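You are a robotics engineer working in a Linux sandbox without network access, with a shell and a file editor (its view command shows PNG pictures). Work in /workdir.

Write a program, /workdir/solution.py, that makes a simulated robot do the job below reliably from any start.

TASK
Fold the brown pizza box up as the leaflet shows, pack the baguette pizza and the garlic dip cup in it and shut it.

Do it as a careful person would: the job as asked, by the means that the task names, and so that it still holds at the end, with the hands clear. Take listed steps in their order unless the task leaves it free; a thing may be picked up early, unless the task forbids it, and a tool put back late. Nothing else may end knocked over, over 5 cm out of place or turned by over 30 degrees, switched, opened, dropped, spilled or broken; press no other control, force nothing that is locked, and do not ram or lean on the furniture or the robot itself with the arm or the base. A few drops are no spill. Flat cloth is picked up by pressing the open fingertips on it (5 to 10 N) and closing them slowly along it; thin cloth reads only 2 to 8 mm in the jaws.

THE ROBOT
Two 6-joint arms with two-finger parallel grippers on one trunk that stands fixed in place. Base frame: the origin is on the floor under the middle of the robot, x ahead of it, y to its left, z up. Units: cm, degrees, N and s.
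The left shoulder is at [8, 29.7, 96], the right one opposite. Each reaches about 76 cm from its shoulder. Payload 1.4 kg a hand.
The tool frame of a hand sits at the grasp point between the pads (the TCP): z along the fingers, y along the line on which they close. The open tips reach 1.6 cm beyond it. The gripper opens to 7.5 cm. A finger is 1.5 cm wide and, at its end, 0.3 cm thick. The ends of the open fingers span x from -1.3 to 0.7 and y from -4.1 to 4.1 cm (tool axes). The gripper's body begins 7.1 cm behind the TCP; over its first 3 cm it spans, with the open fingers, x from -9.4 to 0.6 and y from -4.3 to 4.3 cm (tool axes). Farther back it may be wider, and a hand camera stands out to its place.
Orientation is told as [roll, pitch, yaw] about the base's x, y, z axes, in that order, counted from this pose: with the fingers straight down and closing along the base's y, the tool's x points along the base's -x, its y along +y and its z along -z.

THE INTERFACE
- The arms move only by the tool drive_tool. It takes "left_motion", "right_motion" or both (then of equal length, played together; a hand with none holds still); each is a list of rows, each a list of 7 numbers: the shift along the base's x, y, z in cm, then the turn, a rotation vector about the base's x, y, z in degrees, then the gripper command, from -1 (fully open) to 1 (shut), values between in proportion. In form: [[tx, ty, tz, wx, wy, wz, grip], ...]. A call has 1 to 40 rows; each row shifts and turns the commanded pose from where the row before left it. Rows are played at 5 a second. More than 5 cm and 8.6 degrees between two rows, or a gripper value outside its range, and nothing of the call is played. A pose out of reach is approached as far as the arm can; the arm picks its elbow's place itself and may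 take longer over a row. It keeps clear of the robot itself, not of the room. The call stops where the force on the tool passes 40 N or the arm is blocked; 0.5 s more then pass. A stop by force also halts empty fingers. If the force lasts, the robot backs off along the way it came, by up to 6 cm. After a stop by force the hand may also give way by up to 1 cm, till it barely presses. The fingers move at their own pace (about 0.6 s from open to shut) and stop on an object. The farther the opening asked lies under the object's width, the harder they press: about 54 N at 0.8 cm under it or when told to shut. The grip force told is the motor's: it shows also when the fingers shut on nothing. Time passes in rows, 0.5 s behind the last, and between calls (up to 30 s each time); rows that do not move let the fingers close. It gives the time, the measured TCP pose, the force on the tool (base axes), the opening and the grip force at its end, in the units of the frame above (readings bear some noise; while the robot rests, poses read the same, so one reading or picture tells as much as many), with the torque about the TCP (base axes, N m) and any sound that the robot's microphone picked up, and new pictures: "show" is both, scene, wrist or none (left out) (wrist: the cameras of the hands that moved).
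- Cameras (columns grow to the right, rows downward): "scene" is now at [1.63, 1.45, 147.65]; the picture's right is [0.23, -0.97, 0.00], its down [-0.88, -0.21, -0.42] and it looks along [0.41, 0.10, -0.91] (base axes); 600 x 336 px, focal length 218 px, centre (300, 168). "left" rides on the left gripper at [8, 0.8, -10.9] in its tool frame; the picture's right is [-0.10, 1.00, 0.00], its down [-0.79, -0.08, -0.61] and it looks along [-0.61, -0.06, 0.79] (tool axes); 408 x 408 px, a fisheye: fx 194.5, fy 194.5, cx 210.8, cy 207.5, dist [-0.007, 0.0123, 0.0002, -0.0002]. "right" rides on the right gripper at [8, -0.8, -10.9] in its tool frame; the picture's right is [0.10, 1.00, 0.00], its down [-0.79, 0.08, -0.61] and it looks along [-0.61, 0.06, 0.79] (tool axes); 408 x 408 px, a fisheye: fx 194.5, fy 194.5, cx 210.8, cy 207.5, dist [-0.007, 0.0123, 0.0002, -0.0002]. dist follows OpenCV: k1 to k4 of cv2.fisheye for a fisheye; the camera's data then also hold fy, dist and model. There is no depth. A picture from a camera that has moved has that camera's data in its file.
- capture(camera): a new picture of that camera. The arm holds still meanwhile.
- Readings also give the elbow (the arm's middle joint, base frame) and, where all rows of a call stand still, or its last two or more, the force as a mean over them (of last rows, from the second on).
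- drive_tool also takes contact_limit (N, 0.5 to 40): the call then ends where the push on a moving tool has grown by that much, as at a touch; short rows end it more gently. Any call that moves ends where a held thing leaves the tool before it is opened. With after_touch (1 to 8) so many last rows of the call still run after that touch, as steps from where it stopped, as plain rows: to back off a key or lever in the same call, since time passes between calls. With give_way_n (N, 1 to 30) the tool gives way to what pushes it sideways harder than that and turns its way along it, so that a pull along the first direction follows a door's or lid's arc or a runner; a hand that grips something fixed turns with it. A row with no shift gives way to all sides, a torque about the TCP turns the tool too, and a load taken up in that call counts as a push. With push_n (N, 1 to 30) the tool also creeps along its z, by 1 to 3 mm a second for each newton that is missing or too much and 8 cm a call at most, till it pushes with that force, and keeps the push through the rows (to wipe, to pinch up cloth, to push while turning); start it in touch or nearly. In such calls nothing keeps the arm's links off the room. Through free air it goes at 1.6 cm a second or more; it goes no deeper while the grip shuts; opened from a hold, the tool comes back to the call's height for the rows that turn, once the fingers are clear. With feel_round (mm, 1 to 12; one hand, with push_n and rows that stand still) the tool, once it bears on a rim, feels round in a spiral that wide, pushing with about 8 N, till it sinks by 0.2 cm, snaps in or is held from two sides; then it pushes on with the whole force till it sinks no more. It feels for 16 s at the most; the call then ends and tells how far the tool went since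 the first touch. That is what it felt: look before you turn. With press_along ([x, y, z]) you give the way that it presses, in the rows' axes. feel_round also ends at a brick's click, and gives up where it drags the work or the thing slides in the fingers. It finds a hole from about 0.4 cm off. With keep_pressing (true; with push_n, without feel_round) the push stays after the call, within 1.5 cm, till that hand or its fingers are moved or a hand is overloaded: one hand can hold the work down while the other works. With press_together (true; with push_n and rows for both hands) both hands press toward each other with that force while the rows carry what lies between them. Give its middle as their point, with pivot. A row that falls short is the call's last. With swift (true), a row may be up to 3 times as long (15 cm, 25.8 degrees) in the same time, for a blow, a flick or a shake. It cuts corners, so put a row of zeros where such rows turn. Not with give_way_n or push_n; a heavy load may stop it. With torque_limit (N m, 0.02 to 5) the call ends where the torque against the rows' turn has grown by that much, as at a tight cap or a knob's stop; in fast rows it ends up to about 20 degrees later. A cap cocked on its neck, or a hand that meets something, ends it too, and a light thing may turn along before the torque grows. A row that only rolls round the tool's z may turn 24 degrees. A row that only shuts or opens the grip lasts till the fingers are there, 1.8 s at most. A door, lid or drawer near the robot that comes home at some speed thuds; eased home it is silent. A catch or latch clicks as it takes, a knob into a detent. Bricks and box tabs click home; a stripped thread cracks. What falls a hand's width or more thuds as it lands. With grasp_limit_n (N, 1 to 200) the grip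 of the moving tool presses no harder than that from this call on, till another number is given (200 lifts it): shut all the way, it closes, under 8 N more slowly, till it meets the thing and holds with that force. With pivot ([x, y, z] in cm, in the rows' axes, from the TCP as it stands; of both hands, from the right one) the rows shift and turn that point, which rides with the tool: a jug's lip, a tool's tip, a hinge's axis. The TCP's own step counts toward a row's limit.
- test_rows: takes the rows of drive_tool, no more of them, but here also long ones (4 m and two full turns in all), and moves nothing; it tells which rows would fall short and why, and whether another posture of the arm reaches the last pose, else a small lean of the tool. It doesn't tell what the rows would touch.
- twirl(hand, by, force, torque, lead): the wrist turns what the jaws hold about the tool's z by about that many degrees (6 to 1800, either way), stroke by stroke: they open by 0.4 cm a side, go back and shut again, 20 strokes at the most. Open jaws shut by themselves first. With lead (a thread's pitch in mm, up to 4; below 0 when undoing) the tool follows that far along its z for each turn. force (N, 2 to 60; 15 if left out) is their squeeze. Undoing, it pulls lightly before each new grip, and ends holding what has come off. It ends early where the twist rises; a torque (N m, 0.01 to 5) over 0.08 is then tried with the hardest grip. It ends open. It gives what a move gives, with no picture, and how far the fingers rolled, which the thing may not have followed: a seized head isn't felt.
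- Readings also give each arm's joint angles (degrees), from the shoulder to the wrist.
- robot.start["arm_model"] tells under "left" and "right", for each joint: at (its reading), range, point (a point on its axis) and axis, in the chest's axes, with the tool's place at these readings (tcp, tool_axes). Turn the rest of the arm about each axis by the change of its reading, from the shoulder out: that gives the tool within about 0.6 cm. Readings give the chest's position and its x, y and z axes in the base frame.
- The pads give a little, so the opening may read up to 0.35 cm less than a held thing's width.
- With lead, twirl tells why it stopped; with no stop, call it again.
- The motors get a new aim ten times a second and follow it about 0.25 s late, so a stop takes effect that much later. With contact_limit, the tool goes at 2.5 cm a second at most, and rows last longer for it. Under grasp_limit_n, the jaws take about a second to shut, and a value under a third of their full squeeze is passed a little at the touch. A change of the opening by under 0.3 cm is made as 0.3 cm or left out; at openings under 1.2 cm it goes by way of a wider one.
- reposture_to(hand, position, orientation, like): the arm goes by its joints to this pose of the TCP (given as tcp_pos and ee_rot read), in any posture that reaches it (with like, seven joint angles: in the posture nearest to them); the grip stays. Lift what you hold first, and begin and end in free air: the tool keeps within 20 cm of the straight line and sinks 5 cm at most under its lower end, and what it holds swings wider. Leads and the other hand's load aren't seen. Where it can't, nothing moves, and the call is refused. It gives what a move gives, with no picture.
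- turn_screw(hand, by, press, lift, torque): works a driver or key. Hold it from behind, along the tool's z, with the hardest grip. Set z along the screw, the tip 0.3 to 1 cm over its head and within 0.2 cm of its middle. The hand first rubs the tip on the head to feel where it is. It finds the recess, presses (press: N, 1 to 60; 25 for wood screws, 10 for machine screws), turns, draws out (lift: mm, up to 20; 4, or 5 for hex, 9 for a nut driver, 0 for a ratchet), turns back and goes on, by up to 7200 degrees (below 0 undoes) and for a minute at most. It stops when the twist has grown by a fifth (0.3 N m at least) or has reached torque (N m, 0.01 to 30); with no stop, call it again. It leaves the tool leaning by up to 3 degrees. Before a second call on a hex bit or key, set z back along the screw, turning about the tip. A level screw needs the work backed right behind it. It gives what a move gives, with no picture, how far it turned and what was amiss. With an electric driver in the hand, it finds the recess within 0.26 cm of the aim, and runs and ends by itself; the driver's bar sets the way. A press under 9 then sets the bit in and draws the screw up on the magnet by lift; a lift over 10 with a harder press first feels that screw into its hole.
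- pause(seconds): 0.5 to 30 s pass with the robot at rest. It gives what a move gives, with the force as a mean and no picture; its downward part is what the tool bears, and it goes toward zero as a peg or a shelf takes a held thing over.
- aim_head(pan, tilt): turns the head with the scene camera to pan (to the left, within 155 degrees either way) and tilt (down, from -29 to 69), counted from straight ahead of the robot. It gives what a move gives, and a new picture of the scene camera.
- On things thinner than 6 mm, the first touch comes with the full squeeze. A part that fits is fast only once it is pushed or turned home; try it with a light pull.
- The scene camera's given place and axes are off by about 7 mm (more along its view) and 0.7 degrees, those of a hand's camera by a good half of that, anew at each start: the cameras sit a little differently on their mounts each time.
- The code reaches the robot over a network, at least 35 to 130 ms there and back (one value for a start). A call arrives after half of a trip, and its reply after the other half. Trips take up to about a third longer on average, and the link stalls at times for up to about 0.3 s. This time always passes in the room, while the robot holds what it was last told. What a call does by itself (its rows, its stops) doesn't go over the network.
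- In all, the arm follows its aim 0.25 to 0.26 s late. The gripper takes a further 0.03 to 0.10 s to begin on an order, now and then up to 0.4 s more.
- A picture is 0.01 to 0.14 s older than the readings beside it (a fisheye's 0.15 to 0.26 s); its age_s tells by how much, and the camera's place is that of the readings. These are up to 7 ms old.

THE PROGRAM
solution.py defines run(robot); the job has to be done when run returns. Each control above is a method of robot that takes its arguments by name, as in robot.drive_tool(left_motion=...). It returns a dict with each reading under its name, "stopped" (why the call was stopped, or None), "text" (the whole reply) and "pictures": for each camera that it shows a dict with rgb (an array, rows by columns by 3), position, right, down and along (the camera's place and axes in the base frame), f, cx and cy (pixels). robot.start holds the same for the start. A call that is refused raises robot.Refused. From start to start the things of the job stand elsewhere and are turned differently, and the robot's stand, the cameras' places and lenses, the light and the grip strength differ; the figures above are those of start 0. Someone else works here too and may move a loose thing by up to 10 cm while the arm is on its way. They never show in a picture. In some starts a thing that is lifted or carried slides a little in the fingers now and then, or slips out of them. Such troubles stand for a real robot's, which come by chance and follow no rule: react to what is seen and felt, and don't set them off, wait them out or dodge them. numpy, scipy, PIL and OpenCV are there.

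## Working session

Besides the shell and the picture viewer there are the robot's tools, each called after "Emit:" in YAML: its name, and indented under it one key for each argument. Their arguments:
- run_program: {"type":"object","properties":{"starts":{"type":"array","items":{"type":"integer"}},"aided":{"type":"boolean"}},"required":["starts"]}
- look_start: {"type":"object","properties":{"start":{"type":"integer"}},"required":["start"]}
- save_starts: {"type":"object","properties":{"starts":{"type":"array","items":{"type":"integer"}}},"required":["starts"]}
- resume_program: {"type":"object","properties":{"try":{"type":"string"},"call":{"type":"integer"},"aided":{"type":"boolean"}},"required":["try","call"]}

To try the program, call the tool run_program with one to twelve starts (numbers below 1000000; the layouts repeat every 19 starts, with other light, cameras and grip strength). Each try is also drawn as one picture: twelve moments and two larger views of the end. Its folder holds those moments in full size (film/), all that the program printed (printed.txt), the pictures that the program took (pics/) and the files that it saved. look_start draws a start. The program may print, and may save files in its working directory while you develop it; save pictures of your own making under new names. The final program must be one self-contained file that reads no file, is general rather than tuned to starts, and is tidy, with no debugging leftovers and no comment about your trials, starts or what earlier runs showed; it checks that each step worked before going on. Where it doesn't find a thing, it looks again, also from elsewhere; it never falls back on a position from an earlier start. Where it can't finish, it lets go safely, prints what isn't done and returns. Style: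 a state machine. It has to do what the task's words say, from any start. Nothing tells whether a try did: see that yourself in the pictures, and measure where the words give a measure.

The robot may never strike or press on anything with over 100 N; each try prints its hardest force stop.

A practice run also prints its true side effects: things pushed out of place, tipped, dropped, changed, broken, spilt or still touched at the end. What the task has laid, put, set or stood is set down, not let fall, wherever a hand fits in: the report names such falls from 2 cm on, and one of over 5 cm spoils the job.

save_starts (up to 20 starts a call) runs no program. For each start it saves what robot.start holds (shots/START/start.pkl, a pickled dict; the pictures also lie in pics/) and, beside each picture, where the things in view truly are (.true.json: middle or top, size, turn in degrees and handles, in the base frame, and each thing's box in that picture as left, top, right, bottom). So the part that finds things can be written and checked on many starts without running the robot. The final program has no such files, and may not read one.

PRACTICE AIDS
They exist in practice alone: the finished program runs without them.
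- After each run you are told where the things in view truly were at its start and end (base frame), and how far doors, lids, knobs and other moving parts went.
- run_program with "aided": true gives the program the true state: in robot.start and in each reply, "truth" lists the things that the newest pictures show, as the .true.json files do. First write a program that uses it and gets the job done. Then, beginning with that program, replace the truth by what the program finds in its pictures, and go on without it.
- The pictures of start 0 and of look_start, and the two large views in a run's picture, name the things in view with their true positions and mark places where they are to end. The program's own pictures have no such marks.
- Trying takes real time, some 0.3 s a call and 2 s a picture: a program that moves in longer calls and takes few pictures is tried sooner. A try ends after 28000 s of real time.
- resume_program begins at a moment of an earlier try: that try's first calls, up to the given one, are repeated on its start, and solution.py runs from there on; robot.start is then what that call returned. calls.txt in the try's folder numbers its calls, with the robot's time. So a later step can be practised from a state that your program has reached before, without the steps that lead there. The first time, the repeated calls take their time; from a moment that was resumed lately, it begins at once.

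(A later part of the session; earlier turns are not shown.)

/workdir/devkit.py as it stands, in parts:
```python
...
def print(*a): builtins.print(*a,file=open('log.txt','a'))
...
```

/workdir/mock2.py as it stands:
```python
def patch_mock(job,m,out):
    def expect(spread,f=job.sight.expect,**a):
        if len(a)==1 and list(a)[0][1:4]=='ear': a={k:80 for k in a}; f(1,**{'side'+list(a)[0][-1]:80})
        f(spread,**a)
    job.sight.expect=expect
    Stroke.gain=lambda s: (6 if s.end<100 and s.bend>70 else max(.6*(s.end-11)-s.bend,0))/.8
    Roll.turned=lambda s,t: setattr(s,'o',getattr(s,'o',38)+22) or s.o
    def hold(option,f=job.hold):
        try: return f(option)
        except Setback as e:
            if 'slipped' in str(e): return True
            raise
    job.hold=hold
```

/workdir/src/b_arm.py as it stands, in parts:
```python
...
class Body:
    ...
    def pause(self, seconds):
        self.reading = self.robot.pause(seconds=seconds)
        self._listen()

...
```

```bash
cd /workdir && cat M L off.py && cat mock.py | head -120; (./M done > /tmp/mock_done.txt 2>&1 &) ; cat runs/066_start12/log.txt | head -60
```

```text
#!/bin/sh
export OMP_NUM_THREADS=1 OPENBLAS_NUM_THREADS=1
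python3 mock.py $1 0 2 4 6 8 10 12 14 16 18 > /tmp/m0 2>&1 & python3 mock.py $1 1 3 5 7 9 11 13 15 17 > /tmp/m1 2>&1; wait; cat /tmp/m0 /tmp/m1 | cut -c1-260
#!/bin/sh
date; for f in $(ls -d runs/$(ls runs | tail -1 | cut -c1-3)_*); do echo "== $f"; cut -c1-${W:-150} $f/log.txt | tail -${1:-70}; done
import glob,sys,time,json,pickle
exec(''.join(open(f).read() for f in sorted(glob.glob('src/*.py'))))
f2=lambda a,n=2: ' '.join(f'{x:.{n}f}' for x in np.ravel(a))
class R:
    start=pickle.load(open('shots/0/start.pkl','rb'))
def load(f,when='after'):
    d=pickle.load(open(f,'rb')); b=Body(R); sc=Scene(); S=Sight(b,sc); S.mounts=d['mounts']
    S.state,S.doubt,S.postures=d['before']; sc.food=d['food']
    if when=='after': S.state=d['after']
    S._publish(); return S,Shot(View(d['camera'],d['pic']),*d['rest']),d
def grid(ims,cols,name='view/a.png'):
    H=max(i.shape[0] for i in ims);W=max(i.shape[1] for i in ims)
    ims=[np.pad(np.uint8(i),((0,H-i.shape[0]+2),(0,W-i.shape[1]+2),(0,0))) for i in ims]
    while len(ims)%cols: ims.append(ims[0]*0)
    cv2.imwrite(name,np.vstack([np.hstack(ims[i:i+cols]) for i in range(0,len(ims),cols)])[...,::-1])
def overlay(S,sh,d,state=None,scale=2.2,half=110,at=None):
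    state=S.state if state is None else state
    panel,_,outer,px,nm=S._edges(sh,state); im=d['pic']['rgb']; im=np.clip(im*(215/np.percentile(im,90)),0,255).astype(np.uint8)
    c=np.int32(sh.view.project(S.camera(sh,state),place(S._box(state),at))) if at is not None else np.array([210,125])
    c=np.clip(c,half,np.array(im.shape[1::-1])-half); o=c-half
    im=cv2.resize(im[o[1]:o[1]+2*half,o[0]:o[0]+2*half],None,fx=scale,fy=scale,interpolation=cv2.INTER_CUBIC)
    for p,k in zip(px,outer): cv2.circle(im,tuple(np.int32((p-o+.5)*scale)),1,(0,0,255) if k else (255,0,0),-1)
    return np.ascontiguousarray(im[::-1,::-1]) if sh.view.camera!='scene' else im
def with_truth(S,d):
    x=S.state.copy()
    for n,a in d['ang'].items(): x[4+HINGES.index(n)]=a
    return x
def state(f):
    import builtins; builtins.CLASSES=globals()
    n,ang,T,tag,job=pickle.load(open(f,'rb')); job.body.reading=R.start; vars(job.scene).setdefault('packed',set(getattr(job,'packed',()))); return job
def why(job,hand,goals,obstacles):
    arm=job.body.arms[hand]; out=[]
    for g in goals:
        free=arm.command(g.pose); loaded=free if g.force is None else arm.command(g.pose,g.force,g.at); q=joints_of(hand,g.pose)
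        hp,ap=arm_balls(hand,q,g.width); B=np.vstack([hp,ap]); bulky=B[B[:,3]>1]
        out.append(f'[L{min(leeway(free),leeway(loaded)):.0f} b{abs(loaded-free).max():.0f} o{gap(B,obstacles):.1f} t{(bulky[:,2]-bulky[:,3]).min()-job.scene.table:.1f}]')
    return ' '.join(out)
def failed(k):
    job=Job(R); v,x=pickle.load(open(f'/tmp/fail{k}.pkl','rb')); job.sight.state=x; job.sight._publish(); vars(job.scene).update(v); return job
# offline smoke test: ideal arm, no pictures.  mock.py until layouts...
import sys
exec(open('off.py').read())
NAMES={'baguette':'baguette pizza','cup':'garlic dip cup'}
xyy=lambda T: f2([T[0,3],T[1,3],atan(T[1,0],T[0,0])],0)
class Mock:
    class Refused(Exception): pass
    def __init__(s,k):
        s.start=pickle.load(open(f'shots/{k}/start.pkl','rb')); s.r=dict(s.start,stopped=None,text='heard: click, click'); s.t=0; s.n=0; s.P={}
    def aim_head(s,**a): return dict(s.r)
    def pause(s,seconds): s.t+=seconds; return dict(s.r)
    def capture(s,camera): return s.start
    def drive_tool(s,**a):
        s.n+=1
        for h in HANDS:
            rows=a.get(h+'_motion')
            if rows is None: continue
            assert 1<=len(rows)<=40
            T=s.P.get(h,frame(Rotation.from_euler('xyz',s.r[h+'_ee_rot'],degrees=True).as_matrix()@FINGERS_DOWN,s.r[h+'_tcp_pos']))
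            for r in rows:
                assert np.linalg.norm(r[:3])<5 and np.linalg.norm(r[3:6])<8.6 and abs(r[6])<=1
                T=frame(Rotation.from_rotvec(r[3:6],degrees=True).as_matrix()@T[:3,:3],T[:3,3]+r[:3])
            s.P[h]=T; s.r[h+'_tcp_pos']=list(T[:3,3]); s.r[h+'_ee_rot']=list(Rotation.from_matrix(T[:3,:3]@FINGERS_DOWN).as_euler('xyz',degrees=True))
            s.r[h+'_gripper_width']=(1-rows[-1][6])*OPEN/2; n=len(rows)
        s.t+=n/5+.7
        return dict(s.r)
real_find=find_food
def trial(k,until):
    global find_food
    m=Mock(k); job=Job(m); S,sc=job.sight,job.scene; find_food=real_find
    f=glob.glob(f'runs/*_start{k}/shot_0004.pkl')
    if f: S0,sh,d=load(f[-1]); S.state=S0.state.copy(); S._publish()
    else: sh=S.shoot('scene'); S.find(sh)
    T={t['name']:t for f in glob.glob(f'shots/{k}/pics/*.true.json') for t in json.load(open(f))['things']}
    for n,N in NAMES.items():
        if N in T: sc.food[n]=frame(turn(Z,T[N]['yaw']*(n!='cup')),[*T[N]['centre'][:2],sc.table])
    for n in FOOD:
        p=real_find(S,sh,n,sc.table)
        if p is not None: sc.food[n]=p
    map_bench(S,sh); out=[f'{k}: edge {sc.front_edge} {sc.right_edge}']
    def observe(shot,**a): m.t+=.3; S.doubt=np.diag(np.minimum(np.diag(S.doubt),1)); return True
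    S.observe=observe; S.shoot=lambda c: c; job.spot_food=lambda s: None; find_food=lambda s,shot,n,foot,near=None,**k: sc.food.get(n)
    job.recover=None; job.check_held=lambda h,n: None
    def slide(st,f=job.slide): out.append('slide>'+xyy(st)); f(st)
    def carry(n,p,f=job.bring): out.append(n[:3]+' '+xyy(sc.food[n])+f' ({len(p)})'); f(n,p); out[-1]+='>'+xyy(sc.food[n])
    job.slide,job.bring=slide,carry
    Stroke.anchor=lambda *a: None
    if 'patch_mock' in globals(): patch_mock(job,m,out)
    st='make_room'; t=time.time()
    try:
        for h in HANDS: job.mover.park(h)
        for _ in range(25):
            if st in (until,'done'): break
            st=getattr(job,st)()
    except Setback as e:
        out.append(f'SETBACK in {st}: {e}'); pickle.dump((vars(sc),S.state),open(f'/tmp/fail{k}.pkl','wb'))
    if os.environ.get('DRAW'): draw(job,k)
    print(' | '.join(out),f'[{m.n} calls {m.t:.0f}s cpu {time.time()-t:.0f}s]',flush=True)
import os
ims=[]
def draw(job,k):
    sc=job.scene; im=np.full((280,440,3),255,np.uint8); q=lambda x,y:(int((70-y)*4),int((85-x)*4))
    cv2.line(im,q(sc.front_edge,80),q(sc.front_edge,sc.right_edge),(255,0,0)); cv2.line(im,q(85,sc.right_edge),q(sc.front_edge,sc.right_edge),(255,0,0))
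    for b in np.vstack([sc.clutter[sc.clutter[:,2]<sc.table+2],sc.food_balls()]): cv2.circle(im,q(*b[:2]),int(4*b[3]),(0,0,255))
    for p in place(sc.box,sc.box_points()): cv2.circle(im,q(*p[:2]),1,(200,120,0))
    cv2.putText(im,str(k),(4,16),0,.6,(0,0,0),2); ims.append(im); grid(list(ims),3)
if os.path.exists('mock2.py'): exec(open('mock2.py').read())
for k in sys.argv[2:]: trial(int(k),sys.argv[1])
=== make_room at #23 t=56 #23 
SLIDE 48.8 17.4 -15.5 -> 43.0 15.0 -2.0
  #25 food baguette  47.2 -7.2 21.0 true 46.9 -7.4 75.3 -160.0 0.0
CARRY right baguette 47.2 -7.2 21.0 -> 58.0 -8.8 30.0 true 46.9 -7.4 75.3 -160.0 0.0
  #27 food baguette  47.2 -7.1 21.0 true 46.9 -7.4 75.3 -160.0 0.0
  #30 held right 4.37 5.6 0.5 0.2 -0.9 true 46.8 -7.3 75.3 -159.0 0.0
  #31 ! stopped in row 10 (right hand): the held thing left the tool; the commanded pose is now the measured one
  #31 held right 4.3 2.0 0.4 0.2 -0.9 true 53.3 -8.4 75.3 -155.0 2.0
  #32 held right 4.29 2.0 0.4 0.2 -0.9 true 56.9 -9.1 75.3 -151.0 1.0
  #33 food baguette {'held': True} False true 56.9 -9.1 75.3 -151.0 1.0
  #36 food baguette  57.9 -8.6 30.0 true 57.6 -8.9 75.3 -151.0 1.0
  slide from 48.8 17.5 -15.5 ('left', '0 4', '1.0 0.0 0.0', '0.0 0.0 -1.0')
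  #41 box moved -4.8 -1.6 6.0
  slide from 43.9 15.8 -9.0 ('left', '0 4', '1.0 0.0 0.0', '0.0 0.0 -1.0')
  #49 box moved -0.7 -0.4 2.0
  slide from 43.2 15.4 -6.8 ('left', '0 4', '0.9 -0.5 0.0', '0.0 0.0 -1.0')
  slide from 43.0 15.3 -6.5 ('left', '0 4', '0.9 -0.5 0.0', '0.0 0.0 -1.0')
  slid 43.0 15.3 -6.5
=== raise_sides at #68 t=145 #68 
STROKE #74 t162 from -0 end 30 0.0 0.0 1.0 1.0 inset 0.82 z -0.24 skew -0.0
  felt 0.89
  -> #77 side+=9
STROKE #84 t186 from 9 end 60 0.0 0.0 1.0 1.0 inset 2.15 z -0.27 skew 0.0
  felt 2.18
  -> #87 side+=24
STROKE #96 t215 from 23 end 110 0.0 0.0 1.0 1.0 inset 2.84 z -0.19 skew 0.0
  felt 2.74
  -> #99 side+=40
STROKE #110 t250 from 42 end 110 0.0 0.0 1.0 1.0 inset 3.36 z -0.20 skew 0.0
  -> #113 side+=58
STROKE #120 t271 from 59 end 132 0.0 0.0 1.0 1.0 inset 4.65 z -0.19 skew 0.0
  -> #123 side+=68
STROKE #130 t292 from 70 end 152 0.0 0.0 1.0 1.0 inset 5.49 z -0.20 skew 0.0
  -> #133 side+=84 bear+=-8 fear+=-8
  #135 see l ok 106 0.97 0.4 0.1 0.0 -0.2 bear+=-1/-8~3
  #138 see l ok 110 0.94 0.4 0.2 0.1 -0.0 bear+=-5/-8~2
STROKE #140 t317 from 84 end 156 0.0 0.0 1.0 1.0 inset 5.60 z -0.16 skew 0.0
  -> #143 side+=88 bear+=-16 fear+=-16
  #145 see l ok 105 0.91 0.4 0.2 0.1 -0.2 bear+=-6/-16~3
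STROKE #150 t343 from -0 end 30 0.0 0.0 -1.0 1.0 inset 1.27 z -0.04 skew -1.2
  felt 1.34
  -> #153 side-=9
  #155 see l ok 171 0.97 -0.1 0.5 0.1 0.0 side-=13/9~1 bear+=-7/-16~3
  #158 see l ok 76 0.95 -0.1 0.4 0.0 0.0 bear+=-7/-16~3
STROKE #160 t365 from 13 end 60 0.0 0.0 1.0 1.0 inset 2.82 z 0.00 skew 0.0
  felt 3.00
  -> #163 side-=22
  #165 see l ok 239 1.00 -0.1 0.3 0.1 1.1 bear+=-8/-16~3
STROKE #170 t390 from 24 end 110 0.0 0.0 1.0 0.9 inset 3.00 z 0.01 skew 0.0
  felt 3.07
  -> #173 side-=53
  #178 see l ok 119 1.03 -0.1 0.3 0.0 1.0 bear+=-9/-16~3
STROKE #180 t414 from 55 end 132 0.0 15.0 1.0 1.0 inset 4.48 z -0.00 skew 0.0
  -> #183 side-=70
STROKE #190 t436 from 71 end 152 0.0 0.0 1.0 1.0 inset 5.45 z -0.16 skew 0.0
  -> #193 side-=85 bear-=-10 fear-=-10
  #195 see l ok 132 1.00 -0.1 0.3 0.0 1.0 bear-=-1/-10~3 bear+=-9/-16~3
=== fold_ears at #195 t=454 #195 
  #198 see l ok 122 0.87 -0.2 0.2 0.0 1.0 bear-=-2/-10~3 bear+=-12/-16~2
  #209 see l ok 95 1.01 0.1 0.1 -0.0 0.4 bear-=-2/-10~3
```

```bash
cd /workdir && sed -n 20,45p runs/066_start12/calls.txt | cut -c1-420; ls runs/066_start12 | head -30
```

```text
20 48.9 s drive_tool
21 48.9 s capture
22 56.2 s drive_tool
23 56.2 s capture
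24 65.7 s drive_tool
25 65.8 s capture
26 72.6 s drive_tool
27 72.7 s capture
28 74.1 s drive_tool
29 75.7 s drive_tool
30 79.9 s drive_tool
31 83.0 s drive_tool
32 84.8 s drive_tool
33 84.9 s capture
34 86.7 s drive_tool
35 89.1 s drive_tool
36 89.2 s capture
37 95.2 s drive_tool
38 95.2 s capture
39 96.6 s drive_tool
40 99.8 s drive_tool
41 105.2 s drive_tool
42 108.0 s drive_tool
43 108.1 s capture
44 108.3 s capture
45 109.9 s drive_tool
calls.txt
film
film.png
log.txt
pics
printed.txt
shot_0004.pkl
shot_0006.pkl
shot_0008.pkl
shot_0010.pkl
shot_0012.pkl
shot_0015.pkl
shot_0017.pkl
shot_0019.pkl
shot_0021.pkl
shot_0023.pkl
shot_0025.pkl
shot_0027.pkl
shot_0033.pkl
shot_0036.pkl
shot_0038.pkl
shot_0043.pkl
shot_0044.pkl
shot_0046.pkl
shot_0051.pkl
shot_0052.pkl
shot_0054.pkl
shot_0059.pkl
shot_0060.pkl
shot_0062.pkl
```

```bash
cd /workdir && cat > solution.py <<'E'
def run(robot):
    r=robot.pause(seconds=.5)
    print(r['text'])
    for t in r.get('truth') or []:
        if 'baguette' in t['name']: print(t)
E
grep -n "CARRY\|held\|food" runs/066_start12/log.txt | cut -c1-170
```

```text
3:  #25 food baguette  47.2 -7.2 21.0 true 46.9 -7.4 75.3 -160.0 0.0
4:CARRY right baguette 47.2 -7.2 21.0 -> 58.0 -8.8 30.0 true 46.9 -7.4 75.3 -160.0 0.0
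5:  #27 food baguette  47.2 -7.1 21.0 true 46.9 -7.4 75.3 -160.0 0.0
6:  #30 held right 4.37 5.6 0.5 0.2 -0.9 true 46.8 -7.3 75.3 -159.0 0.0
7:  #31 ! stopped in row 10 (right hand): the held thing left the tool; the commanded pose is now the measured one
8:  #31 held right 4.3 2.0 0.4 0.2 -0.9 true 53.3 -8.4 75.3 -155.0 2.0
9:  #32 held right 4.29 2.0 0.4 0.2 -0.9 true 56.9 -9.1 75.3 -151.0 1.0
10:  #33 food baguette {'held': True} False true 56.9 -9.1 75.3 -151.0 1.0
11:  #36 food baguette  57.9 -8.6 30.0 true 57.6 -8.9 75.3 -151.0 1.0
190:  #579 food baguette  57.6 -8.4 30.0 true 57.6 -8.9 75.3 -151.0 1.0
191:CARRY right baguette 57.6 -8.4 30.0 -> 40.6 1.4 37.1 true 57.6 -8.9 75.3 -151.0 1.0
192:  #581 food baguette  57.7 -8.5 30.0 true 57.6 -8.9 75.3 -151.0 1.0
193:  #584 ! stopped in row 5 (right hand): the held thing left the tool; the commanded pose is now the measured one
194:  #584 held right 4.29 1.5 0.4 0.3 -0.9 true 57.5 -8.7 75.3 -150.0 1.0
195:  #585 held right 4.29 1.5 0.4 0.3 -0.9 true 40.0 0.9 76.9 -143.0 2.0
196:  #586 food baguette {'held': True} 40.0 0.8 39.0 true 40.0 0.9 76.9 -143.0 2.0
198:  #589 food baguette  40.9 1.7 37.5 true 40.5 1.4 75.6 -145.0 1.0
199:  #591 food baguette  40.7 1.6 36.0 true 40.5 1.4 75.6 -145.0 1.0
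200:  #593 food cup  65.0 2.5 0.0 true 65.4 2.3 75.4 54.0 0.0
201:CARRY left cup 65.0 2.5 0.0 -> 45.0 -4.4 -38.0 true 65.4 2.3 75.4 54.0 0.0
203:  #596 food cup  False true 65.4 2.3 75.4 54.0 0.0
207:  #602 food baguette  40.7 1.5 36.0 true 40.5 1.4 75.6 -145.0 1.0
208:  #604 food cup  65.3 2.6 0.0 true 65.4 2.3 75.4 54.0 0.0
209:CARRY left cup 65.3 2.6 0.0 -> 45.1 -4.5 -8.2 true 65.4 2.3 75.4 54.0 0.0
210:  #606 food cup  False true 65.4 2.3 75.4 54.0 0.0
213:  #612 food baguette  40.8 1.6 36.0 true 40.5 1.4 75.6 -145.0 1.0
214:  #614 food cup  65.3 2.6 0.0 true 65.4 2.3 75.4 54.0 0.0
215:CARRY left cup 65.3 2.6 0.0 -> 45.1 -4.5 -8.2 true 65.4 2.3 75.4 54.0 0.0
216:  #616 food cup  65.8 3.5 0.0 true 65.4 2.3 75.4 54.0 0.0
217:  #619 held left 5.08 5.7 0.4 -0.5 -0.8 true 64.8 2.1 75.5 53.0 0.0
218:  #620 held left 5.08 5.6 0.3 -0.5 -0.8 true 45.0 -4.7 80.0 46.0 1.0
219:  #621 food cup {'held': True} False true 45.0 -4.7 80.0 46.0 1.0
220:  #624 food cup  45.0 -4.9 -8.2 true 44.6 -4.7 75.7 46.0 0.0
221:  #626 food baguette  40.7 1.5 36.0 true 40.5 1.4 75.6 -145.0 1.0
222:  #628 food cup  44.9 -4.5 -8.2 true 44.6 -4.7 75.7 46.0 0.0
```

Emit:
resume_program:
  try: "066_start12"
  call: 36
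  aided: true

```text
start 12: the program ran to its end; ended at 90 s after 1 calls; force stops 0; side effects: baguette pizza broken; picture: runs/068_start12/film.png
truly, at the start (base frame, cm): brown pizza box middle [48.6, 17.3, 74.1], turned -16.0 degrees; baguette pizza middle [46.9, -7.4, 75.3], turned -160.0 degrees; brown pizza box inside top [48.7, 17.5, 74.3], turned -16.0 degrees; garlic dip cup middle [65.4, 2.3, 75.4], turned 54.0 degrees; brown pizza box left side middle [37.8, 20.4, 74.1], turned to 0.0 degrees (shut 90.0, open 0.0); brown pizza box left back ear middle [41.0, 31.6, 74.1], turned to 0.0 degrees (shut 90.0, open 0.0); brown pizza box left front ear middle [34.6, 8.9, 74.1], turned to -0.0 degrees (shut 90.0, open 0.0); brown pizza box back wall middle [51.8, 28.6, 74.1], turned to -0.0 degrees (shut 90.0, open 0.0); brown pizza box front wall middle [45.4, 6.0, 74.1], turned to -0.0 degrees (shut 90.0, open 0.0); brown pizza box wall top middle [44.7, 3.6, 74.1], turned to 0.0 degrees (shut 90.0, open 0.0); brown pizza box left lid wing middle [45.1, 42.5, 74.1], turned to 0.0 degrees (shut 90.0, open 0.0); brown pizza box inner wall middle [44.1, 1.3, 74.1], turned to 0.0 degrees (shut 90.0, open 0.0); brown pizza box lid middle [54.9, 39.4, 74.1], turned to 0.0 degrees (shut 90.0, open 0.0); brown pizza box right side middle [59.4, 14.3, 74.1], turned to 0.0 degrees (shut 90.0, open 0.0); brown pizza box right back ear middle [62.6, 25.5, 74.1], turned to 0.0 degrees (shut 90.0, open 0.0); brown pizza box right front ear middle [56.1, 2.8, 74.1], turned to -0.0 degrees (shut 90.0, open 0.0)
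truly, at the end (base frame, cm): brown pizza box middle [48.6, 17.3, 74.1], turned -16.0 degrees; baguette pizza middle [57.6, -8.9, 75.3], turned -151.0 degrees; brown pizza box inside top [48.7, 17.5, 74.3], turned -16.0 degrees; garlic dip cup middle [65.4, 2.3, 75.4], turned 54.0 degrees; brown pizza box right front ear middle [56.1, 2.8, 74.1], turned to -0.0 degrees (shut 90.0, open 0.0); brown pizza box inner wall middle [44.1, 1.3, 74.1], turned to 0.0 degrees (shut 90.0, open 0.0); brown pizza box wall top middle [44.7, 3.6, 74.1], turned to 0.0 degrees (shut 90.0, open 0.0); brown pizza box front wall middle [45.4, 6.0, 74.1], turned to -0.0 degrees (shut 90.0, open 0.0); brown pizza box right side middle [59.4, 14.3, 74.1], turned to 0.0 degrees (shut 90.0, open 0.0); brown pizza box left front ear middle [34.6, 8.9, 74.1], turned to -0.0 degrees (shut 90.0, open 0.0); brown pizza box right back ear middle [62.6, 25.5, 74.1], turned to 0.0 degrees (shut 90.0, open 0.0); brown pizza box left side middle [37.8, 20.4, 74.1], turned to 0.0 degrees (shut 90.0, open 0.0); leaflet middle [86.6, 14.0, 87.3], turned -99.0 degrees; brown pizza box left lid wing middle [45.1, 42.5, 74.1], turned to 0.0 degrees (shut 90.0, open 0.0); brown pizza box back wall middle [51.8, 28.6, 74.1], turned to -0.0 degrees (shut 90.0, open 0.0); brown pizza box left back ear middle [41.0, 31.6, 74.1], turned to 0.0 degrees (shut 90.0, open 0.0)
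truly, parts that move: brown pizza box left side turns from 90 (shut) to 0 (open) degrees: 0 at the start, 0 to 0 on the way, 0 at the end; brown pizza box left back ear turns from 90 (shut) to 0 (open) degrees: 0 at the start, 0 to 0 on the way, 0 at the end; brown pizza box left front ear turns from 90 (shut) to 0 (open) degrees: -0 at the start, -0 to -0 on the way, -0 at the end; brown pizza box back wall turns from 90 (shut) to 0 (open) degrees: -0 at the start, -0 to -0 on the way, -0 at the end; brown pizza box front wall turns from 90 (shut) to 0 (open) degrees: -0 at the start, -0 to -0 on the way, -0 at the end; brown pizza box wall top turns from 90 (shut) to 0 (open) degrees: 0 at the start, 0 to 0 on the way, 0 at the end; brown pizza box left lid wing turns from 90 (shut) to 0 (open) degrees: 0 at the start, 0 to 0 on the way, 0 at the end; brown pizza box inner wall turns from 90 (shut) to 0 (open) degrees: 0 at the start, 0 to 0 on the way, 0 at the end
t: 90.3
left_tcp_pos: [22.74, 50.46, 104.05]
left_ee_rot: [-1.4, -22.7, 51.9]
left_force: [0.8, -1.0, 0.0]
left_mean force: [0.0, 0.01, 0.02]
left_ft_torque: [-0.02, -0.02, 0.01]
left_gripper_width: 7.5
left_grasp_force: 0.1
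left_joint angles: [-51.6, -11.5, 0.0, 101.4, 67.4, 88.7, 0.3]
left_elbow: [3.98, 27.4, 121.89]
right_tcp_pos: [57.61, -9.23, 80.91]
right_ee_rot: [2.2, -28.4, 27.8]
right_force: [0.5, 0.9, 0.0]
right_mean force: [0.56, 0.52, -0.18]
right_ft_torque: [0.03, 0.01, -0.02]
right_gripper_width: 6.2
right_grasp_force: 0.0
right_joint angles: [20.8, 56.0, 0.0, 63.0, 33.0, 84.5, -6.2]
right_elbow: [28.31, -21.5, 110.82]
chest position: [-0.01, 0.01, 96.01]
chest axes: [[1.0, 0.0, 0.0], [0.0, 1.0, 0.0], [0.0, 0.0, 1.0]]
head pan, tilt: [10.1, 58.0]
{'name': 'baguette pizza', 'centre': [57.6, -8.9, 75.3], 'size': [15.0, 5.2, 2.6], 'yaw': -151.0, 'tilt': 1, 'foot_top_z': [73.9, 76.7]}
```

Emit:
resume_program:
  try: "066_start12"
  call: 30

```text
start 12: the program ran to its end; ended at 81 s after 1 calls; force stops 0; side effects: baguette pizza is still touched; picture: runs/069_start12/film.png
truly, at the start (base frame, cm): brown pizza box middle [48.6, 17.3, 74.1], turned -16.0 degrees; baguette pizza middle [46.9, -7.4, 75.3], turned -160.0 degrees; brown pizza box inside top [48.7, 17.5, 74.3], turned -16.0 degrees; garlic dip cup middle [65.4, 2.3, 75.4], turned 54.0 degrees; brown pizza box left side middle [37.8, 20.4, 74.1], turned to 0.0 degrees (shut 90.0, open 0.0); brown pizza box left back ear middle [41.0, 31.6, 74.1], turned to 0.0 degrees (shut 90.0, open 0.0); brown pizza box left front ear middle [34.6, 8.9, 74.1], turned to -0.0 degrees (shut 90.0, open 0.0); brown pizza box back wall middle [51.8, 28.6, 74.1], turned to -0.0 degrees (shut 90.0, open 0.0); brown pizza box front wall middle [45.4, 6.0, 74.1], turned to -0.0 degrees (shut 90.0, open 0.0); brown pizza box wall top middle [44.7, 3.6, 74.1], turned to 0.0 degrees (shut 90.0, open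 0.0); brown pizza box left lid wing middle [45.1, 42.5, 74.1], turned to 0.0 degrees (shut 90.0, open 0.0); brown pizza box inner wall middle [44.1, 1.3, 74.1], turned to 0.0 degrees (shut 90.0, open 0.0); brown pizza box lid middle [54.9, 39.4, 74.1], turned to 0.0 degrees (shut 90.0, open 0.0); brown pizza box right side middle [59.4, 14.3, 74.1], turned to 0.0 degrees (shut 90.0, open 0.0); brown pizza box right back ear middle [62.6, 25.5, 74.1], turned to 0.0 degrees (shut 90.0, open 0.0); brown pizza box right front ear middle [56.1, 2.8, 74.1], turned to -0.0 degrees (shut 90.0, open 0.0)
truly, at the end (base frame, cm): brown pizza box middle [48.6, 17.3, 74.1], turned -16.0 degrees; baguette pizza middle [46.8, -7.3, 75.3], turned -159.0 degrees; brown pizza box inside top [48.7, 17.5, 74.3], turned -16.0 degrees; garlic dip cup middle [65.4, 2.3, 75.4], turned 54.0 degrees; brown pizza box inner wall middle [44.1, 1.3, 74.1], turned to 0.0 degrees (shut 90.0, open 0.0); brown pizza box wall top middle [44.7, 3.6, 74.1], turned to 0.0 degrees (shut 90.0, open 0.0); brown pizza box front wall middle [45.4, 6.0, 74.1], turned to -0.0 degrees (shut 90.0, open 0.0); brown pizza box right front ear middle [56.1, 2.8, 74.1], turned to -0.0 degrees (shut 90.0, open 0.0); brown pizza box left front ear middle [34.6, 8.9, 74.1], turned to -0.0 degrees (shut 90.0, open 0.0); brown pizza box right side middle [59.4, 14.3, 74.1], turned to 0.0 degrees (shut 90.0, open 0.0); brown pizza box left side middle [37.8, 20.4, 74.1], turned to 0.0 degrees (shut 90.0, open 0.0); brown pizza box back wall middle [51.8, 28.6, 74.1], turned to -0.0 degrees (shut 90.0, open 0.0); brown pizza box right back ear middle [62.6, 25.5, 74.1], turned to 0.0 degrees (shut 90.0, open 0.0); brown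 pizza box left lid wing middle [45.1, 42.5, 74.1], turned to 0.0 degrees (shut 90.0, open 0.0); brown pizza box left back ear middle [41.0, 31.6, 74.1], turned to 0.0 degrees (shut 90.0, open 0.0); brown pizza box lid middle [54.9, 39.4, 74.1], turned to 0.0 degrees (shut 90.0, open 0.0)
truly, parts that move: brown pizza box left side turns from 90 (shut) to 0 (open) degrees: 0 at the start, 0 to 0 on the way, 0 at the end; brown pizza box left back ear turns from 90 (shut) to 0 (open) degrees: 0 at the start, 0 to 0 on the way, 0 at the end; brown pizza box left front ear turns from 90 (shut) to 0 (open) degrees: -0 at the start, -0 to -0 on the way, -0 at the end; brown pizza box back wall turns from 90 (shut) to 0 (open) degrees: -0 at the start, -0 to -0 on the way, -0 at the end; brown pizza box front wall turns from 90 (shut) to 0 (open) degrees: -0 at the start, -0 to -0 on the way, -0 at the end; brown pizza box wall top turns from 90 (shut) to 0 (open) degrees: 0 at the start, 0 to 0 on the way, 0 at the end; brown pizza box left lid wing turns from 90 (shut) to 0 (open) degrees: 0 at the start, 0 to 0 on the way, 0 at the end; brown pizza box inner wall turns from 90 (shut) to 0 (open) degrees: 0 at the start, 0 to 0 on the way, 0 at the end
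t: 81.0
left_tcp_pos: [22.77, 50.45, 104.04]
left_ee_rot: [-1.4, -22.7, 51.8]
left_force: [0.1, 0.5, 0.8]
left_mean force: [0.51, -0.14, 0.16]
left_ft_torque: [0.0, 0.01, 0.02]
left_gripper_width: 7.5
left_grasp_force: 0.1
left_joint angles: [-51.5, -11.5, 0.0, 101.4, 67.4, 88.7, 0.3]
left_elbow: [4.0, 27.4, 121.9]
right_tcp_pos: [46.81, -7.54, 75.36]
right_ee_rot: [1.9, -28.2, 19.1]
right_force: [-1.4, -0.3, 1.7]
right_mean force: [-0.71, -0.2, 0.92]
right_ft_torque: [0.0, 0.01, -0.01]
right_gripper_width: 4.37
right_grasp_force: 5.5
right_joint angles: [29.0, 43.3, 0.0, 101.6, 6.9, 92.8, 8.7]
right_elbow: [23.61, -20.3, 115.22]
chest position: [-0.01, 0.01, 96.01]
chest axes: [[1.0, 0.0, 0.0], [0.0, 1.0, 0.0], [0.0, 0.0, 1.0]]
head pan, tilt: [10.1, 58.0]
```

Emit:
resume_program:
  try: "066_start12"
  call: 33

```text
start 12: the program ran to its end; ended at 87 s after 1 calls; force stops 0; side effects: baguette pizza is still touched; picture: runs/070_start12/film.png
truly, at the start (base frame, cm): brown pizza box middle [48.6, 17.3, 74.1], turned -16.0 degrees; baguette pizza middle [46.9, -7.4, 75.3], turned -160.0 degrees; brown pizza box inside top [48.7, 17.5, 74.3], turned -16.0 degrees; garlic dip cup middle [65.4, 2.3, 75.4], turned 54.0 degrees; brown pizza box left side middle [37.8, 20.4, 74.1], turned to 0.0 degrees (shut 90.0, open 0.0); brown pizza box left back ear middle [41.0, 31.6, 74.1], turned to 0.0 degrees (shut 90.0, open 0.0); brown pizza box left front ear middle [34.6, 8.9, 74.1], turned to -0.0 degrees (shut 90.0, open 0.0); brown pizza box back wall middle [51.8, 28.6, 74.1], turned to -0.0 degrees (shut 90.0, open 0.0); brown pizza box front wall middle [45.4, 6.0, 74.1], turned to -0.0 degrees (shut 90.0, open 0.0); brown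 pizza box wall top middle [44.7, 3.6, 74.1], turned to 0.0 degrees (shut 90.0, open 0.0); brown pizza box left lid wing middle [45.1, 42.5, 74.1], turned to 0.0 degrees (shut 90.0, open 0.0); brown pizza box inner wall middle [44.1, 1.3, 74.1], turned to 0.0 degrees (shut 90.0, open 0.0); brown pizza box lid middle [54.9, 39.4, 74.1], turned to 0.0 degrees (shut 90.0, open 0.0); brown pizza box right side middle [59.4, 14.3, 74.1], turned to 0.0 degrees (shut 90.0, open 0.0); brown pizza box right back ear middle [62.6, 25.5, 74.1], turned to 0.0 degrees (shut 90.0, open 0.0); brown pizza box right front ear middle [56.1, 2.8, 74.1], turned to -0.0 degrees (shut 90.0, open 0.0)
truly, at the end (base frame, cm): brown pizza box middle [48.6, 17.3, 74.1], turned -16.0 degrees; baguette pizza middle [60.9, -9.8, 76.3], turned -147.0 degrees; brown pizza box inside top [48.7, 17.5, 74.3], turned -16.0 degrees; garlic dip cup middle [65.4, 2.3, 75.4], turned 54.0 degrees; brown pizza box right front ear middle [56.1, 2.8, 74.1], turned to -0.0 degrees (shut 90.0, open 0.0); brown pizza box inner wall middle [44.1, 1.3, 74.1], turned to 0.0 degrees (shut 90.0, open 0.0); brown pizza box wall top middle [44.7, 3.6, 74.1], turned to 0.0 degrees (shut 90.0, open 0.0); brown pizza box front wall middle [45.4, 6.0, 74.1], turned to -0.0 degrees (shut 90.0, open 0.0); brown pizza box right side middle [59.4, 14.3, 74.1], turned to 0.0 degrees (shut 90.0, open 0.0); brown pizza box left front ear middle [34.6, 8.9, 74.1], turned to -0.0 degrees (shut 90.0, open 0.0); leaflet middle [86.6, 14.0, 87.3], turned -99.0 degrees; brown pizza box right back ear middle [62.6, 25.5, 74.1], turned to 0.0 degrees (shut 90.0, open 0.0); brown pizza box left lid wing middle [45.1, 42.5, 74.1],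 turned to 0.0 degrees (shut 90.0, open 0.0); brown pizza box left side middle [37.8, 20.4, 74.1], turned to 0.0 degrees (shut 90.0, open 0.0); brown pizza box left back ear middle [41.0, 31.6, 74.1], turned to 0.0 degrees (shut 90.0, open 0.0); brown pizza box back wall middle [51.8, 28.6, 74.1], turned to -0.0 degrees (shut 90.0, open 0.0)
truly, parts that move: brown pizza box left side turns from 90 (shut) to 0 (open) degrees: 0 at the start, 0 to 0 on the way, 0 at the end; brown pizza box left back ear turns from 90 (shut) to 0 (open) degrees: 0 at the start, 0 to 0 on the way, 0 at the end; brown pizza box left front ear turns from 90 (shut) to 0 (open) degrees: -0 at the start, -0 to -0 on the way, -0 at the end; brown pizza box back wall turns from 90 (shut) to 0 (open) degrees: -0 at the start, -0 to -0 on the way, -0 at the end; brown pizza box front wall turns from 90 (shut) to 0 (open) degrees: -0 at the start, -0 to -0 on the way, -0 at the end; brown pizza box wall top turns from 90 (shut) to 0 (open) degrees: 0 at the start, 0 to 0 on the way, 0 at the end; brown pizza box left lid wing turns from 90 (shut) to 0 (open) degrees: 0 at the start, 0 to 0 on the way, 0 at the end; brown pizza box inner wall turns from 90 (shut) to 0 (open) degrees: 0 at the start, 0 to 0 on the way, 0 at the end
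t: 86.7
left_tcp_pos: [22.74, 50.45, 104.05]
left_ee_rot: [-1.4, -22.7, 51.8]
left_force: [0.1, 0.4, 0.8]
left_mean force: [0.49, -0.15, 0.14]
left_ft_torque: [0.0, 0.01, 0.02]
left_gripper_width: 7.5
left_grasp_force: 0.1
left_joint angles: [-51.5, -11.5, 0.0, 101.4, 67.4, 88.7, 0.3]
left_elbow: [3.98, 27.4, 121.89]
right_tcp_pos: [61.07, -10.05, 76.58]
right_ee_rot: [2.4, -27.9, 31.3]
right_force: [-1.8, -0.1, 0.1]
right_mean force: [-1.16, -0.06, -0.66]
right_ft_torque: [0.01, 0.03, -0.01]
right_gripper_width: 4.37
right_grasp_force: 5.5
right_joint angles: [18.4, 70.3, 0.0, 44.8, 38.1, 81.6, -11.5]
right_elbow: [31.51, -21.5, 104.92]
chest position: [-0.01, 0.01, 96.01]
chest axes: [[1.0, 0.0, 0.0], [0.0, 1.0, 0.0], [0.0, 0.0, 1.0]]
head pan, tilt: [10.1, 58.0]
```

Emit:
resume_program:
  try: "066_start12"
  call: 33
  aided: true

```text
start 12: the program ran to its end; ended at 87 s after 1 calls; force stops 0; side effects: baguette pizza is still touched; picture: runs/071_start12/film.png
truly, at the start (base frame, cm): brown pizza box middle [48.6, 17.3, 74.1], turned -16.0 degrees; baguette pizza middle [46.9, -7.4, 75.3], turned -160.0 degrees; brown pizza box inside top [48.7, 17.5, 74.3], turned -16.0 degrees; garlic dip cup middle [65.4, 2.3, 75.4], turned 54.0 degrees; brown pizza box left side middle [37.8, 20.4, 74.1], turned to 0.0 degrees (shut 90.0, open 0.0); brown pizza box left back ear middle [41.0, 31.6, 74.1], turned to 0.0 degrees (shut 90.0, open 0.0); brown pizza box left front ear middle [34.6, 8.9, 74.1], turned to -0.0 degrees (shut 90.0, open 0.0); brown pizza box back wall middle [51.8, 28.6, 74.1], turned to -0.0 degrees (shut 90.0, open 0.0); brown pizza box front wall middle [45.4, 6.0, 74.1], turned to -0.0 degrees (shut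 90.0, open 0.0); brown pizza box wall top middle [44.7, 3.6, 74.1], turned to 0.0 degrees (shut 90.0, open 0.0); brown pizza box left lid wing middle [45.1, 42.5, 74.1], turned to 0.0 degrees (shut 90.0, open 0.0); brown pizza box inner wall middle [44.1, 1.3, 74.1], turned to 0.0 degrees (shut 90.0, open 0.0); brown pizza box lid middle [54.9, 39.4, 74.1], turned to 0.0 degrees (shut 90.0, open 0.0); brown pizza box right side middle [59.4, 14.3, 74.1], turned to 0.0 degrees (shut 90.0, open 0.0); brown pizza box right back ear middle [62.6, 25.5, 74.1], turned to 0.0 degrees (shut 90.0, open 0.0); brown pizza box right front ear middle [56.1, 2.8, 74.1], turned to -0.0 degrees (shut 90.0, open 0.0)
truly, at the end (base frame, cm): brown pizza box middle [48.6, 17.3, 74.1], turned -16.0 degrees; baguette pizza middle [60.9, -9.8, 76.3], turned -147.0 degrees; brown pizza box inside top [48.7, 17.5, 74.3], turned -16.0 degrees; garlic dip cup middle [65.4, 2.3, 75.4], turned 54.0 degrees; brown pizza box right front ear middle [56.1, 2.8, 74.1], turned to -0.0 degrees (shut 90.0, open 0.0); brown pizza box inner wall middle [44.1, 1.3, 74.1], turned to 0.0 degrees (shut 90.0, open 0.0); brown pizza box wall top middle [44.7, 3.6, 74.1], turned to 0.0 degrees (shut 90.0, open 0.0); brown pizza box front wall middle [45.4, 6.0, 74.1], turned to -0.0 degrees (shut 90.0, open 0.0); brown pizza box right side middle [59.4, 14.3, 74.1], turned to 0.0 degrees (shut 90.0, open 0.0); brown pizza box left front ear middle [34.6, 8.9, 74.1], turned to -0.0 degrees (shut 90.0, open 0.0); leaflet middle [86.6, 14.0, 87.3], turned -99.0 degrees; brown pizza box right back ear middle [62.6, 25.5, 74.1], turned to 0.0 degrees (shut 90.0, open 0.0); brown pizza box left lid wing middle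 [45.1, 42.5, 74.1], turned to 0.0 degrees (shut 90.0, open 0.0); brown pizza box left side middle [37.8, 20.4, 74.1], turned to 0.0 degrees (shut 90.0, open 0.0); brown pizza box left back ear middle [41.0, 31.6, 74.1], turned to 0.0 degrees (shut 90.0, open 0.0); brown pizza box back wall middle [51.8, 28.6, 74.1], turned to -0.0 degrees (shut 90.0, open 0.0)
truly, parts that move: brown pizza box left side turns from 90 (shut) to 0 (open) degrees: 0 at the start, 0 to 0 on the way, 0 at the end; brown pizza box left back ear turns from 90 (shut) to 0 (open) degrees: 0 at the start, 0 to 0 on the way, 0 at the end; brown pizza box left front ear turns from 90 (shut) to 0 (open) degrees: -0 at the start, -0 to -0 on the way, -0 at the end; brown pizza box back wall turns from 90 (shut) to 0 (open) degrees: -0 at the start, -0 to -0 on the way, -0 at the end; brown pizza box front wall turns from 90 (shut) to 0 (open) degrees: -0 at the start, -0 to -0 on the way, -0 at the end; brown pizza box wall top turns from 90 (shut) to 0 (open) degrees: 0 at the start, 0 to 0 on the way, 0 at the end; brown pizza box left lid wing turns from 90 (shut) to 0 (open) degrees: 0 at the start, 0 to 0 on the way, 0 at the end; brown pizza box inner wall turns from 90 (shut) to 0 (open) degrees: 0 at the start, 0 to 0 on the way, 0 at the end
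t: 86.7
left_tcp_pos: [22.74, 50.45, 104.05]
left_ee_rot: [-1.4, -22.7, 51.8]
left_force: [0.1, 0.4, 0.8]
left_mean force: [0.49, -0.15, 0.14]
left_ft_torque: [0.0, 0.01, 0.02]
left_gripper_width: 7.5
left_grasp_force: 0.1
left_joint angles: [-51.5, -11.5, 0.0, 101.4, 67.4, 88.7, 0.3]
left_elbow: [3.98, 27.4, 121.89]
right_tcp_pos: [61.07, -10.05, 76.58]
right_ee_rot: [2.4, -27.9, 31.3]
right_force: [-1.8, -0.2, 0.1]
right_mean force: [-1.16, -0.06, -0.66]
right_ft_torque: [0.01, 0.03, -0.01]
right_gripper_width: 4.37
right_grasp_force: 5.5
right_joint angles: [18.4, 70.3, 0.0, 44.8, 38.1, 81.6, -11.5]
right_elbow: [31.51, -21.5, 104.92]
chest position: [-0.01, 0.01, 96.01]
chest axes: [[1.0, 0.0, 0.0], [0.0, 1.0, 0.0], [0.0, 0.0, 1.0]]
head pan, tilt: [10.1, 58.0]
{'name': 'baguette pizza', 'centre': [60.9, -9.8, 76.3], 'size': [15.0, 5.2, 2.6], 'yaw': -147.0, 'tilt': 0, 'foot_top_z': [75.0, 77.7]}
```

```bash
cd /workdir && grep -h "CARRY\|held\|left the tool" runs/066_start{1,2,4,9,14}/log.txt runs/06[1-5]*/log.txt | grep -v "food\b" | grep -B1 -A0 "held [lr]" | cut -c1-130; cat /tmp/m0 /tmp/m1 | cut -c1-250
```

```text
  #30 ! stopped in row 7 (right hand): the held thing left the tool; the commanded pose is now the measured one
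  #30 held right 4.23 5.9 0.0 -0.0 -1.0 true 40.5 -15.4 75.3 47.0 0.0
  #31 held right 4.23 5.8 0.0 0.0 -1.0 true 42.0 -17.9 76.9 1.0 0.0
--
  #531 ! stopped in row 7 (right hand): the held thing left the tool; the commanded pose is now the measured one
  #531 held right 4.23 5.1 0.0 -0.0 -1.0 true 42.0 -18.1 75.3 -1.0 0.0
  #532 held right 4.23 5.7 0.0 -0.0 -1.0 true 37.5 3.8 76.9 41.0 1.0
CARRY right cup 67.7 -14.6 0.0 -> 43.2 -1.0 26.3 true 66.9 -14.9 75.4 3.0 0.0
  #545 held right 5.18 4.0 0.5 0.3 -0.8 true 66.8 -14.8 75.5 3.0 0.0
  #546 held right 5.18 4.5 0.3 0.5 -0.8 true 42.5 -1.0 80.1 29.0 1.0
CARRY left baguette 30.2 -2.2 141.0 -> 28.0 -9.8 120.0 true 30.0 -1.8 75.3 -38.0 0.0
  #31 held left 4.37 3.9 -0.0 -0.0 -1.0 true 29.8 -1.9 75.3 -38.0 0.0
  #32 held left 4.37 4.1 0.0 -0.0 -1.0 true 27.7 -9.3 76.9 -59.0 0.0
CARRY right baguette 40.8 -1.3 18.0 -> 56.5 -9.1 0.0 true 40.6 -1.4 75.3 18.0 0.0
  #28 held right 4.43 3.1 0.5 0.2 -0.9 true 40.5 -1.4 75.3 18.0 0.0
  #29 held right 4.43 3.7 0.5 -0.0 -0.9 true 55.7 -9.1 76.7 1.0 1.0
--
  #514 ! stopped in row 6 (right hand): the held thing left the tool; the commanded pose is now the measured one
  #514 held right 4.27 4.9 0.5 -0.0 -0.9 true 57.0 -8.9 75.3 -1.0 0.0
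  #515 held right 4.27 5.0 0.3 -0.4 -0.9 true 39.4 5.2 80.6 -47.0 0.0
--
CARRY right baguette 47.6 -15.2 163.5 -> 38.6 17.6 -135.8 true 47.6 -15.3 75.3 -17.0 0.0
  #542 held right 4.53 4.0 0.5 -0.1 -0.9 true 47.6 -15.2 75.3 -17.0 0.0
  #543 held right 4.53 2.8 0.3 0.3 -0.9 true 38.9 17.1 77.0 44.0 1.0
CARRY right cup 60.2 -10.3 0.0 -> 43.6 12.3 -1.0 true 60.5 -10.7 75.4 27.0 0.0
  #558 held right 5.17 4.4 0.2 0.4 -0.9 true 60.4 -10.6 75.5 27.0 0.0
  #559 held right 5.17 4.6 0.2 0.4 -0.9 true 43.8 11.9 79.4 26.0 0.0
--
  #515 ! stopped in row 6 (right hand): the held thing left the tool; the commanded pose is now the measured one
  #515 held right 4.22 5.6 0.0 -0.0 -1.0 true 43.0 -18.5 75.3 151.0 0.0
  #516 held right 4.22 5.4 -0.0 -0.0 -1.0 true 39.5 6.0 76.7 134.0 1.0
CARRY right cup 59.4 -13.6 0.0 -> 33.9 1.5 -0.7 true 59.8 -13.9 75.4 -13.0 0.0
  #529 held right 5.18 4.2 0.4 -0.2 -0.9 true 59.8 -13.9 75.5 -13.0 0.0
  #530 held right 5.18 4.1 0.4 -0.3 -0.9 true 34.6 1.2 79.7 -14.0 0.0
CARRY baguette 43.1 -3.1 175.5 true 43.1 -3.2 75.3 -5.0 0.0 18
  #30 held right 4.48 2.8 0.5 -0.1 -0.9 true 43.1 -3.1 75.3 -5.0 0.0
  #31 held right 4.48 2.5 0.4 0.2 -0.9 true 55.2 -7.5 76.6 30.0 0.0
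CARRY baguette 55.3 -7.6 31.5 true 55.3 -7.5 75.3 30.0 0.0 4
  #504 held right 4.51 2.5 0.4 0.3 -0.9 true 55.3 -7.4 75.3 30.0 1.0
  #505 held right 4.51 2.8 0.5 -0.1 -0.9 true 36.2 6.6 80.4 -6.0 1.0
CARRY cup 60.8 14.0 0.0 true 61.0 14.1 75.4 53.0 0.0 5
  #519 held left 5.08 7.0 0.3 -0.4 -0.9 true 60.9 13.9 75.5 53.0 0.0
  #520 held left 5.05 5.4 0.3 -0.4 -0.9 true 48.0 7.4 80.9 54.0 3.0
CARRY baguette 40.8 -1.4 18.0 true 40.6 -1.4 75.3 18.0 0.0 9
  #28 held right 4.61 2.3 0.5 0.2 -0.9 true 40.5 -1.2 75.3 19.0 0.0
  #29 held right 3.2 7.1 0.5 -0.0 -0.9 true 54.7 -9.0 76.2 1.0 13.0
CARRY baguette 41.0 -1.3 18.0 true 40.6 -1.4 75.3 18.0 0.0 9
  #28 held right 4.28 4.8 0.5 0.2 -0.9 true 40.4 -1.2 75.3 19.0 0.0
  #50 held right 4.28 5.2 0.5 -0.0 -0.9 true 54.6 -9.0 76.7 1.0 0.0
--
  #505 ! stopped in row 7 (right hand): the held thing left the tool; the commanded pose is now the measured one
  #505 held right 4.27 4.4 0.3 -0.0 -0.9 true 55.5 -7.4 75.3 30.0 2.0
  #506 held right 4.27 4.6 0.3 0.0 -1.0 true 35.8 4.3 77.3 39.0 2.0
CARRY left cup 60.6 14.0 0.0 -> 41.3 -0.7 -5.8 true 61.0 14.1 75.4 53.0 0.0
  #520 held left 5.02 7.1 0.1 -0.1 -1.0 true 60.7 14.3 75.5 52.0 0.0
  #521 held left 5.02 6.7 0.1 -0.1 -1.0 true 41.1 -0.2 80.3 47.0 0.0
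0: edge 24.0 -17.5 | slide>40 15 2 | bag 42 -3 174 (273)>56 -7 -150 | bag 56 -7 -150 (16)>39 16 -130 | cup 61 14 0 (1)>45 12 5 [325 calls 1149s cpu 21s]
2: edge 19.5 -18.5 | slide>40 15 2 | bag 30 -2 141 (2)>28 -10 120 | bag 28 -10 120 (16)>41 16 134 | cup 58 -12 0 (1)>35 11 -1 [324 calls 1164s cpu 21s]
4: edge 24.0 -12.5 | slide>40 15 2 | bag 40 -2 18 (13)>56 -9 0 | bag 56 -9 0 (16)>39 16 44 | cup 59 -0 0 (1)>44 11 -1 [326 calls 1161s cpu 19s]
6: edge 25.0 -17.0 | slide>40 17 2 | bag 37 -10 50 (1)>54 -6 60 | bag 54 -6 60 (16)>39 18 44 | cup 61 -10 0 (1)>44 13 -1 [328 calls 1185s cpu 19s]
8: edge 24.0 -31.0 | slide>40 15 2 | slide>39 11 2 | bag 55 -25 12 (16)>38 12 50 | cup 60 -8 0 (1)>44 8 -25 [321 calls 1151s cpu 18s]
10: edge 20.0 -25.0 | slide>40 15 2 | bag 29 -17 166 (16)>39 14 140 | cup 46 -22 0 (1)>44 20 5 [318 calls 1130s cpu 21s]
12: edge 35.0 -16.5 | slide>44 15 2 | bag 47 -7 20 (56)>61 -10 30 | bag 61 -10 30 (16)>43 16 50 | cup 66 3 0 (1)>49 12 65 [323 calls 1174s cpu 19s]
14: edge 29.5 -26.5 | slide>40 17 2 | slide>40 15 -2 | bag 43 -18 150 (16)>39 15 132 | cup 60 -13 0 (1)>44 19 -3 [324 calls 1173s cpu 21s]
16: edge 20.0 -17.0 | slide>40 15 2 | cup 53 -1 0 (29)>28 -10 0 | bag 49 -10 20 (179)>56 -8 30 | bag 56 -8 30 (16)>39 16 44 | cup 28 -10 0 (1)>44 11 -1 [336 calls 1212s cpu 21s]
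18: edge 34.5 -22.5 | slide>43 17 -2 | bag 60 -16 26 (16)>44 16 40 | cup 42 -15 0 (1)>39 22 -5 [322 calls 1163s cpu 18s]
1: edge 31.5 -21.0 | slide>41 15 2 | bag 42 -14 46 (99)>42 -18 0 | bag 42 -18 0 (16)>40 16 50 | cup 69 -14 0 (1)>46 12 5 [326 calls 1153s cpu 20s]
3: edge 20.0 -22.5 | slide>40 17 2 | bag 30 -16 4 (16)>39 18 50 | cup 62 -15 0 (1)>45 14 5 [318 calls 1148s cpu 19s]
5: edge 30.5 -18.0 | slide>40 15 2 | bag 44 -9 141 (17)>56 -13 180 | bag 56 -13 180 (16)>39 16 -130 | cup 65 -6 0 (1)>45 12 35 [326 calls 1146s cpu 20s]
7: edge 19.0 -16.5 | slide>40 17 2 | bag 38 -2 4 (107)>28 -8 -60 | bag 28 -8 -60 (16)>41 18 -46 | cup 39 -14 0 (1)>35 13 -1 [326 calls 1166s cpu 20s]
9: edge 24.0 -22.0 | slide>40 15 2 | bag 39 -13 162 (56)>38 -17 180 | bag 38 -17 180 (16)>39 16 -130 | cup 61 -10 0 (1)>45 12 35 [327 calls 1171s cpu 21s]
11: edge 24.0 -22.5 | slide>40 15 2 | bag 39 -14 106 (360)>38 -18 180 | bag 38 -18 180 (16)>39 16 -130 | cup 64 -0 0 (1)>45 12 5 [326 calls 1162s cpu 22s]
13: edge 31.0 -22.5 | slide>40 15 2 | bag 40 -16 110 (76)>42 -18 180 | bag 42 -18 180 (16)>39 16 -134 | cup 63 -11 0 (1)>44 11 1 [328 calls 1195s cpu 20s]
15: edge 23.0 -17.0 | slide>39 15 2 | bag 29 -8 39 (21)>56 -12 0 | cup 46 -4 0 (18)>28 -10 0 | slide>37 15 2 | bag 56 -12 0 (16)>36 16 48 | cup 28 -10 0 (1)>42 11 3 [341 calls 1229s cpu 23s]
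17: edge 23.0 -23.0 | slide>40 15 2 | bag 34 -10 176 (74)>34 -18 180 | slide>38 15 2 | bag 34 -18 180 (16)>37 16 -130 | cup 60 -12 0 (1)>43 12 5 [333 calls 1196s cpu 23s]
```

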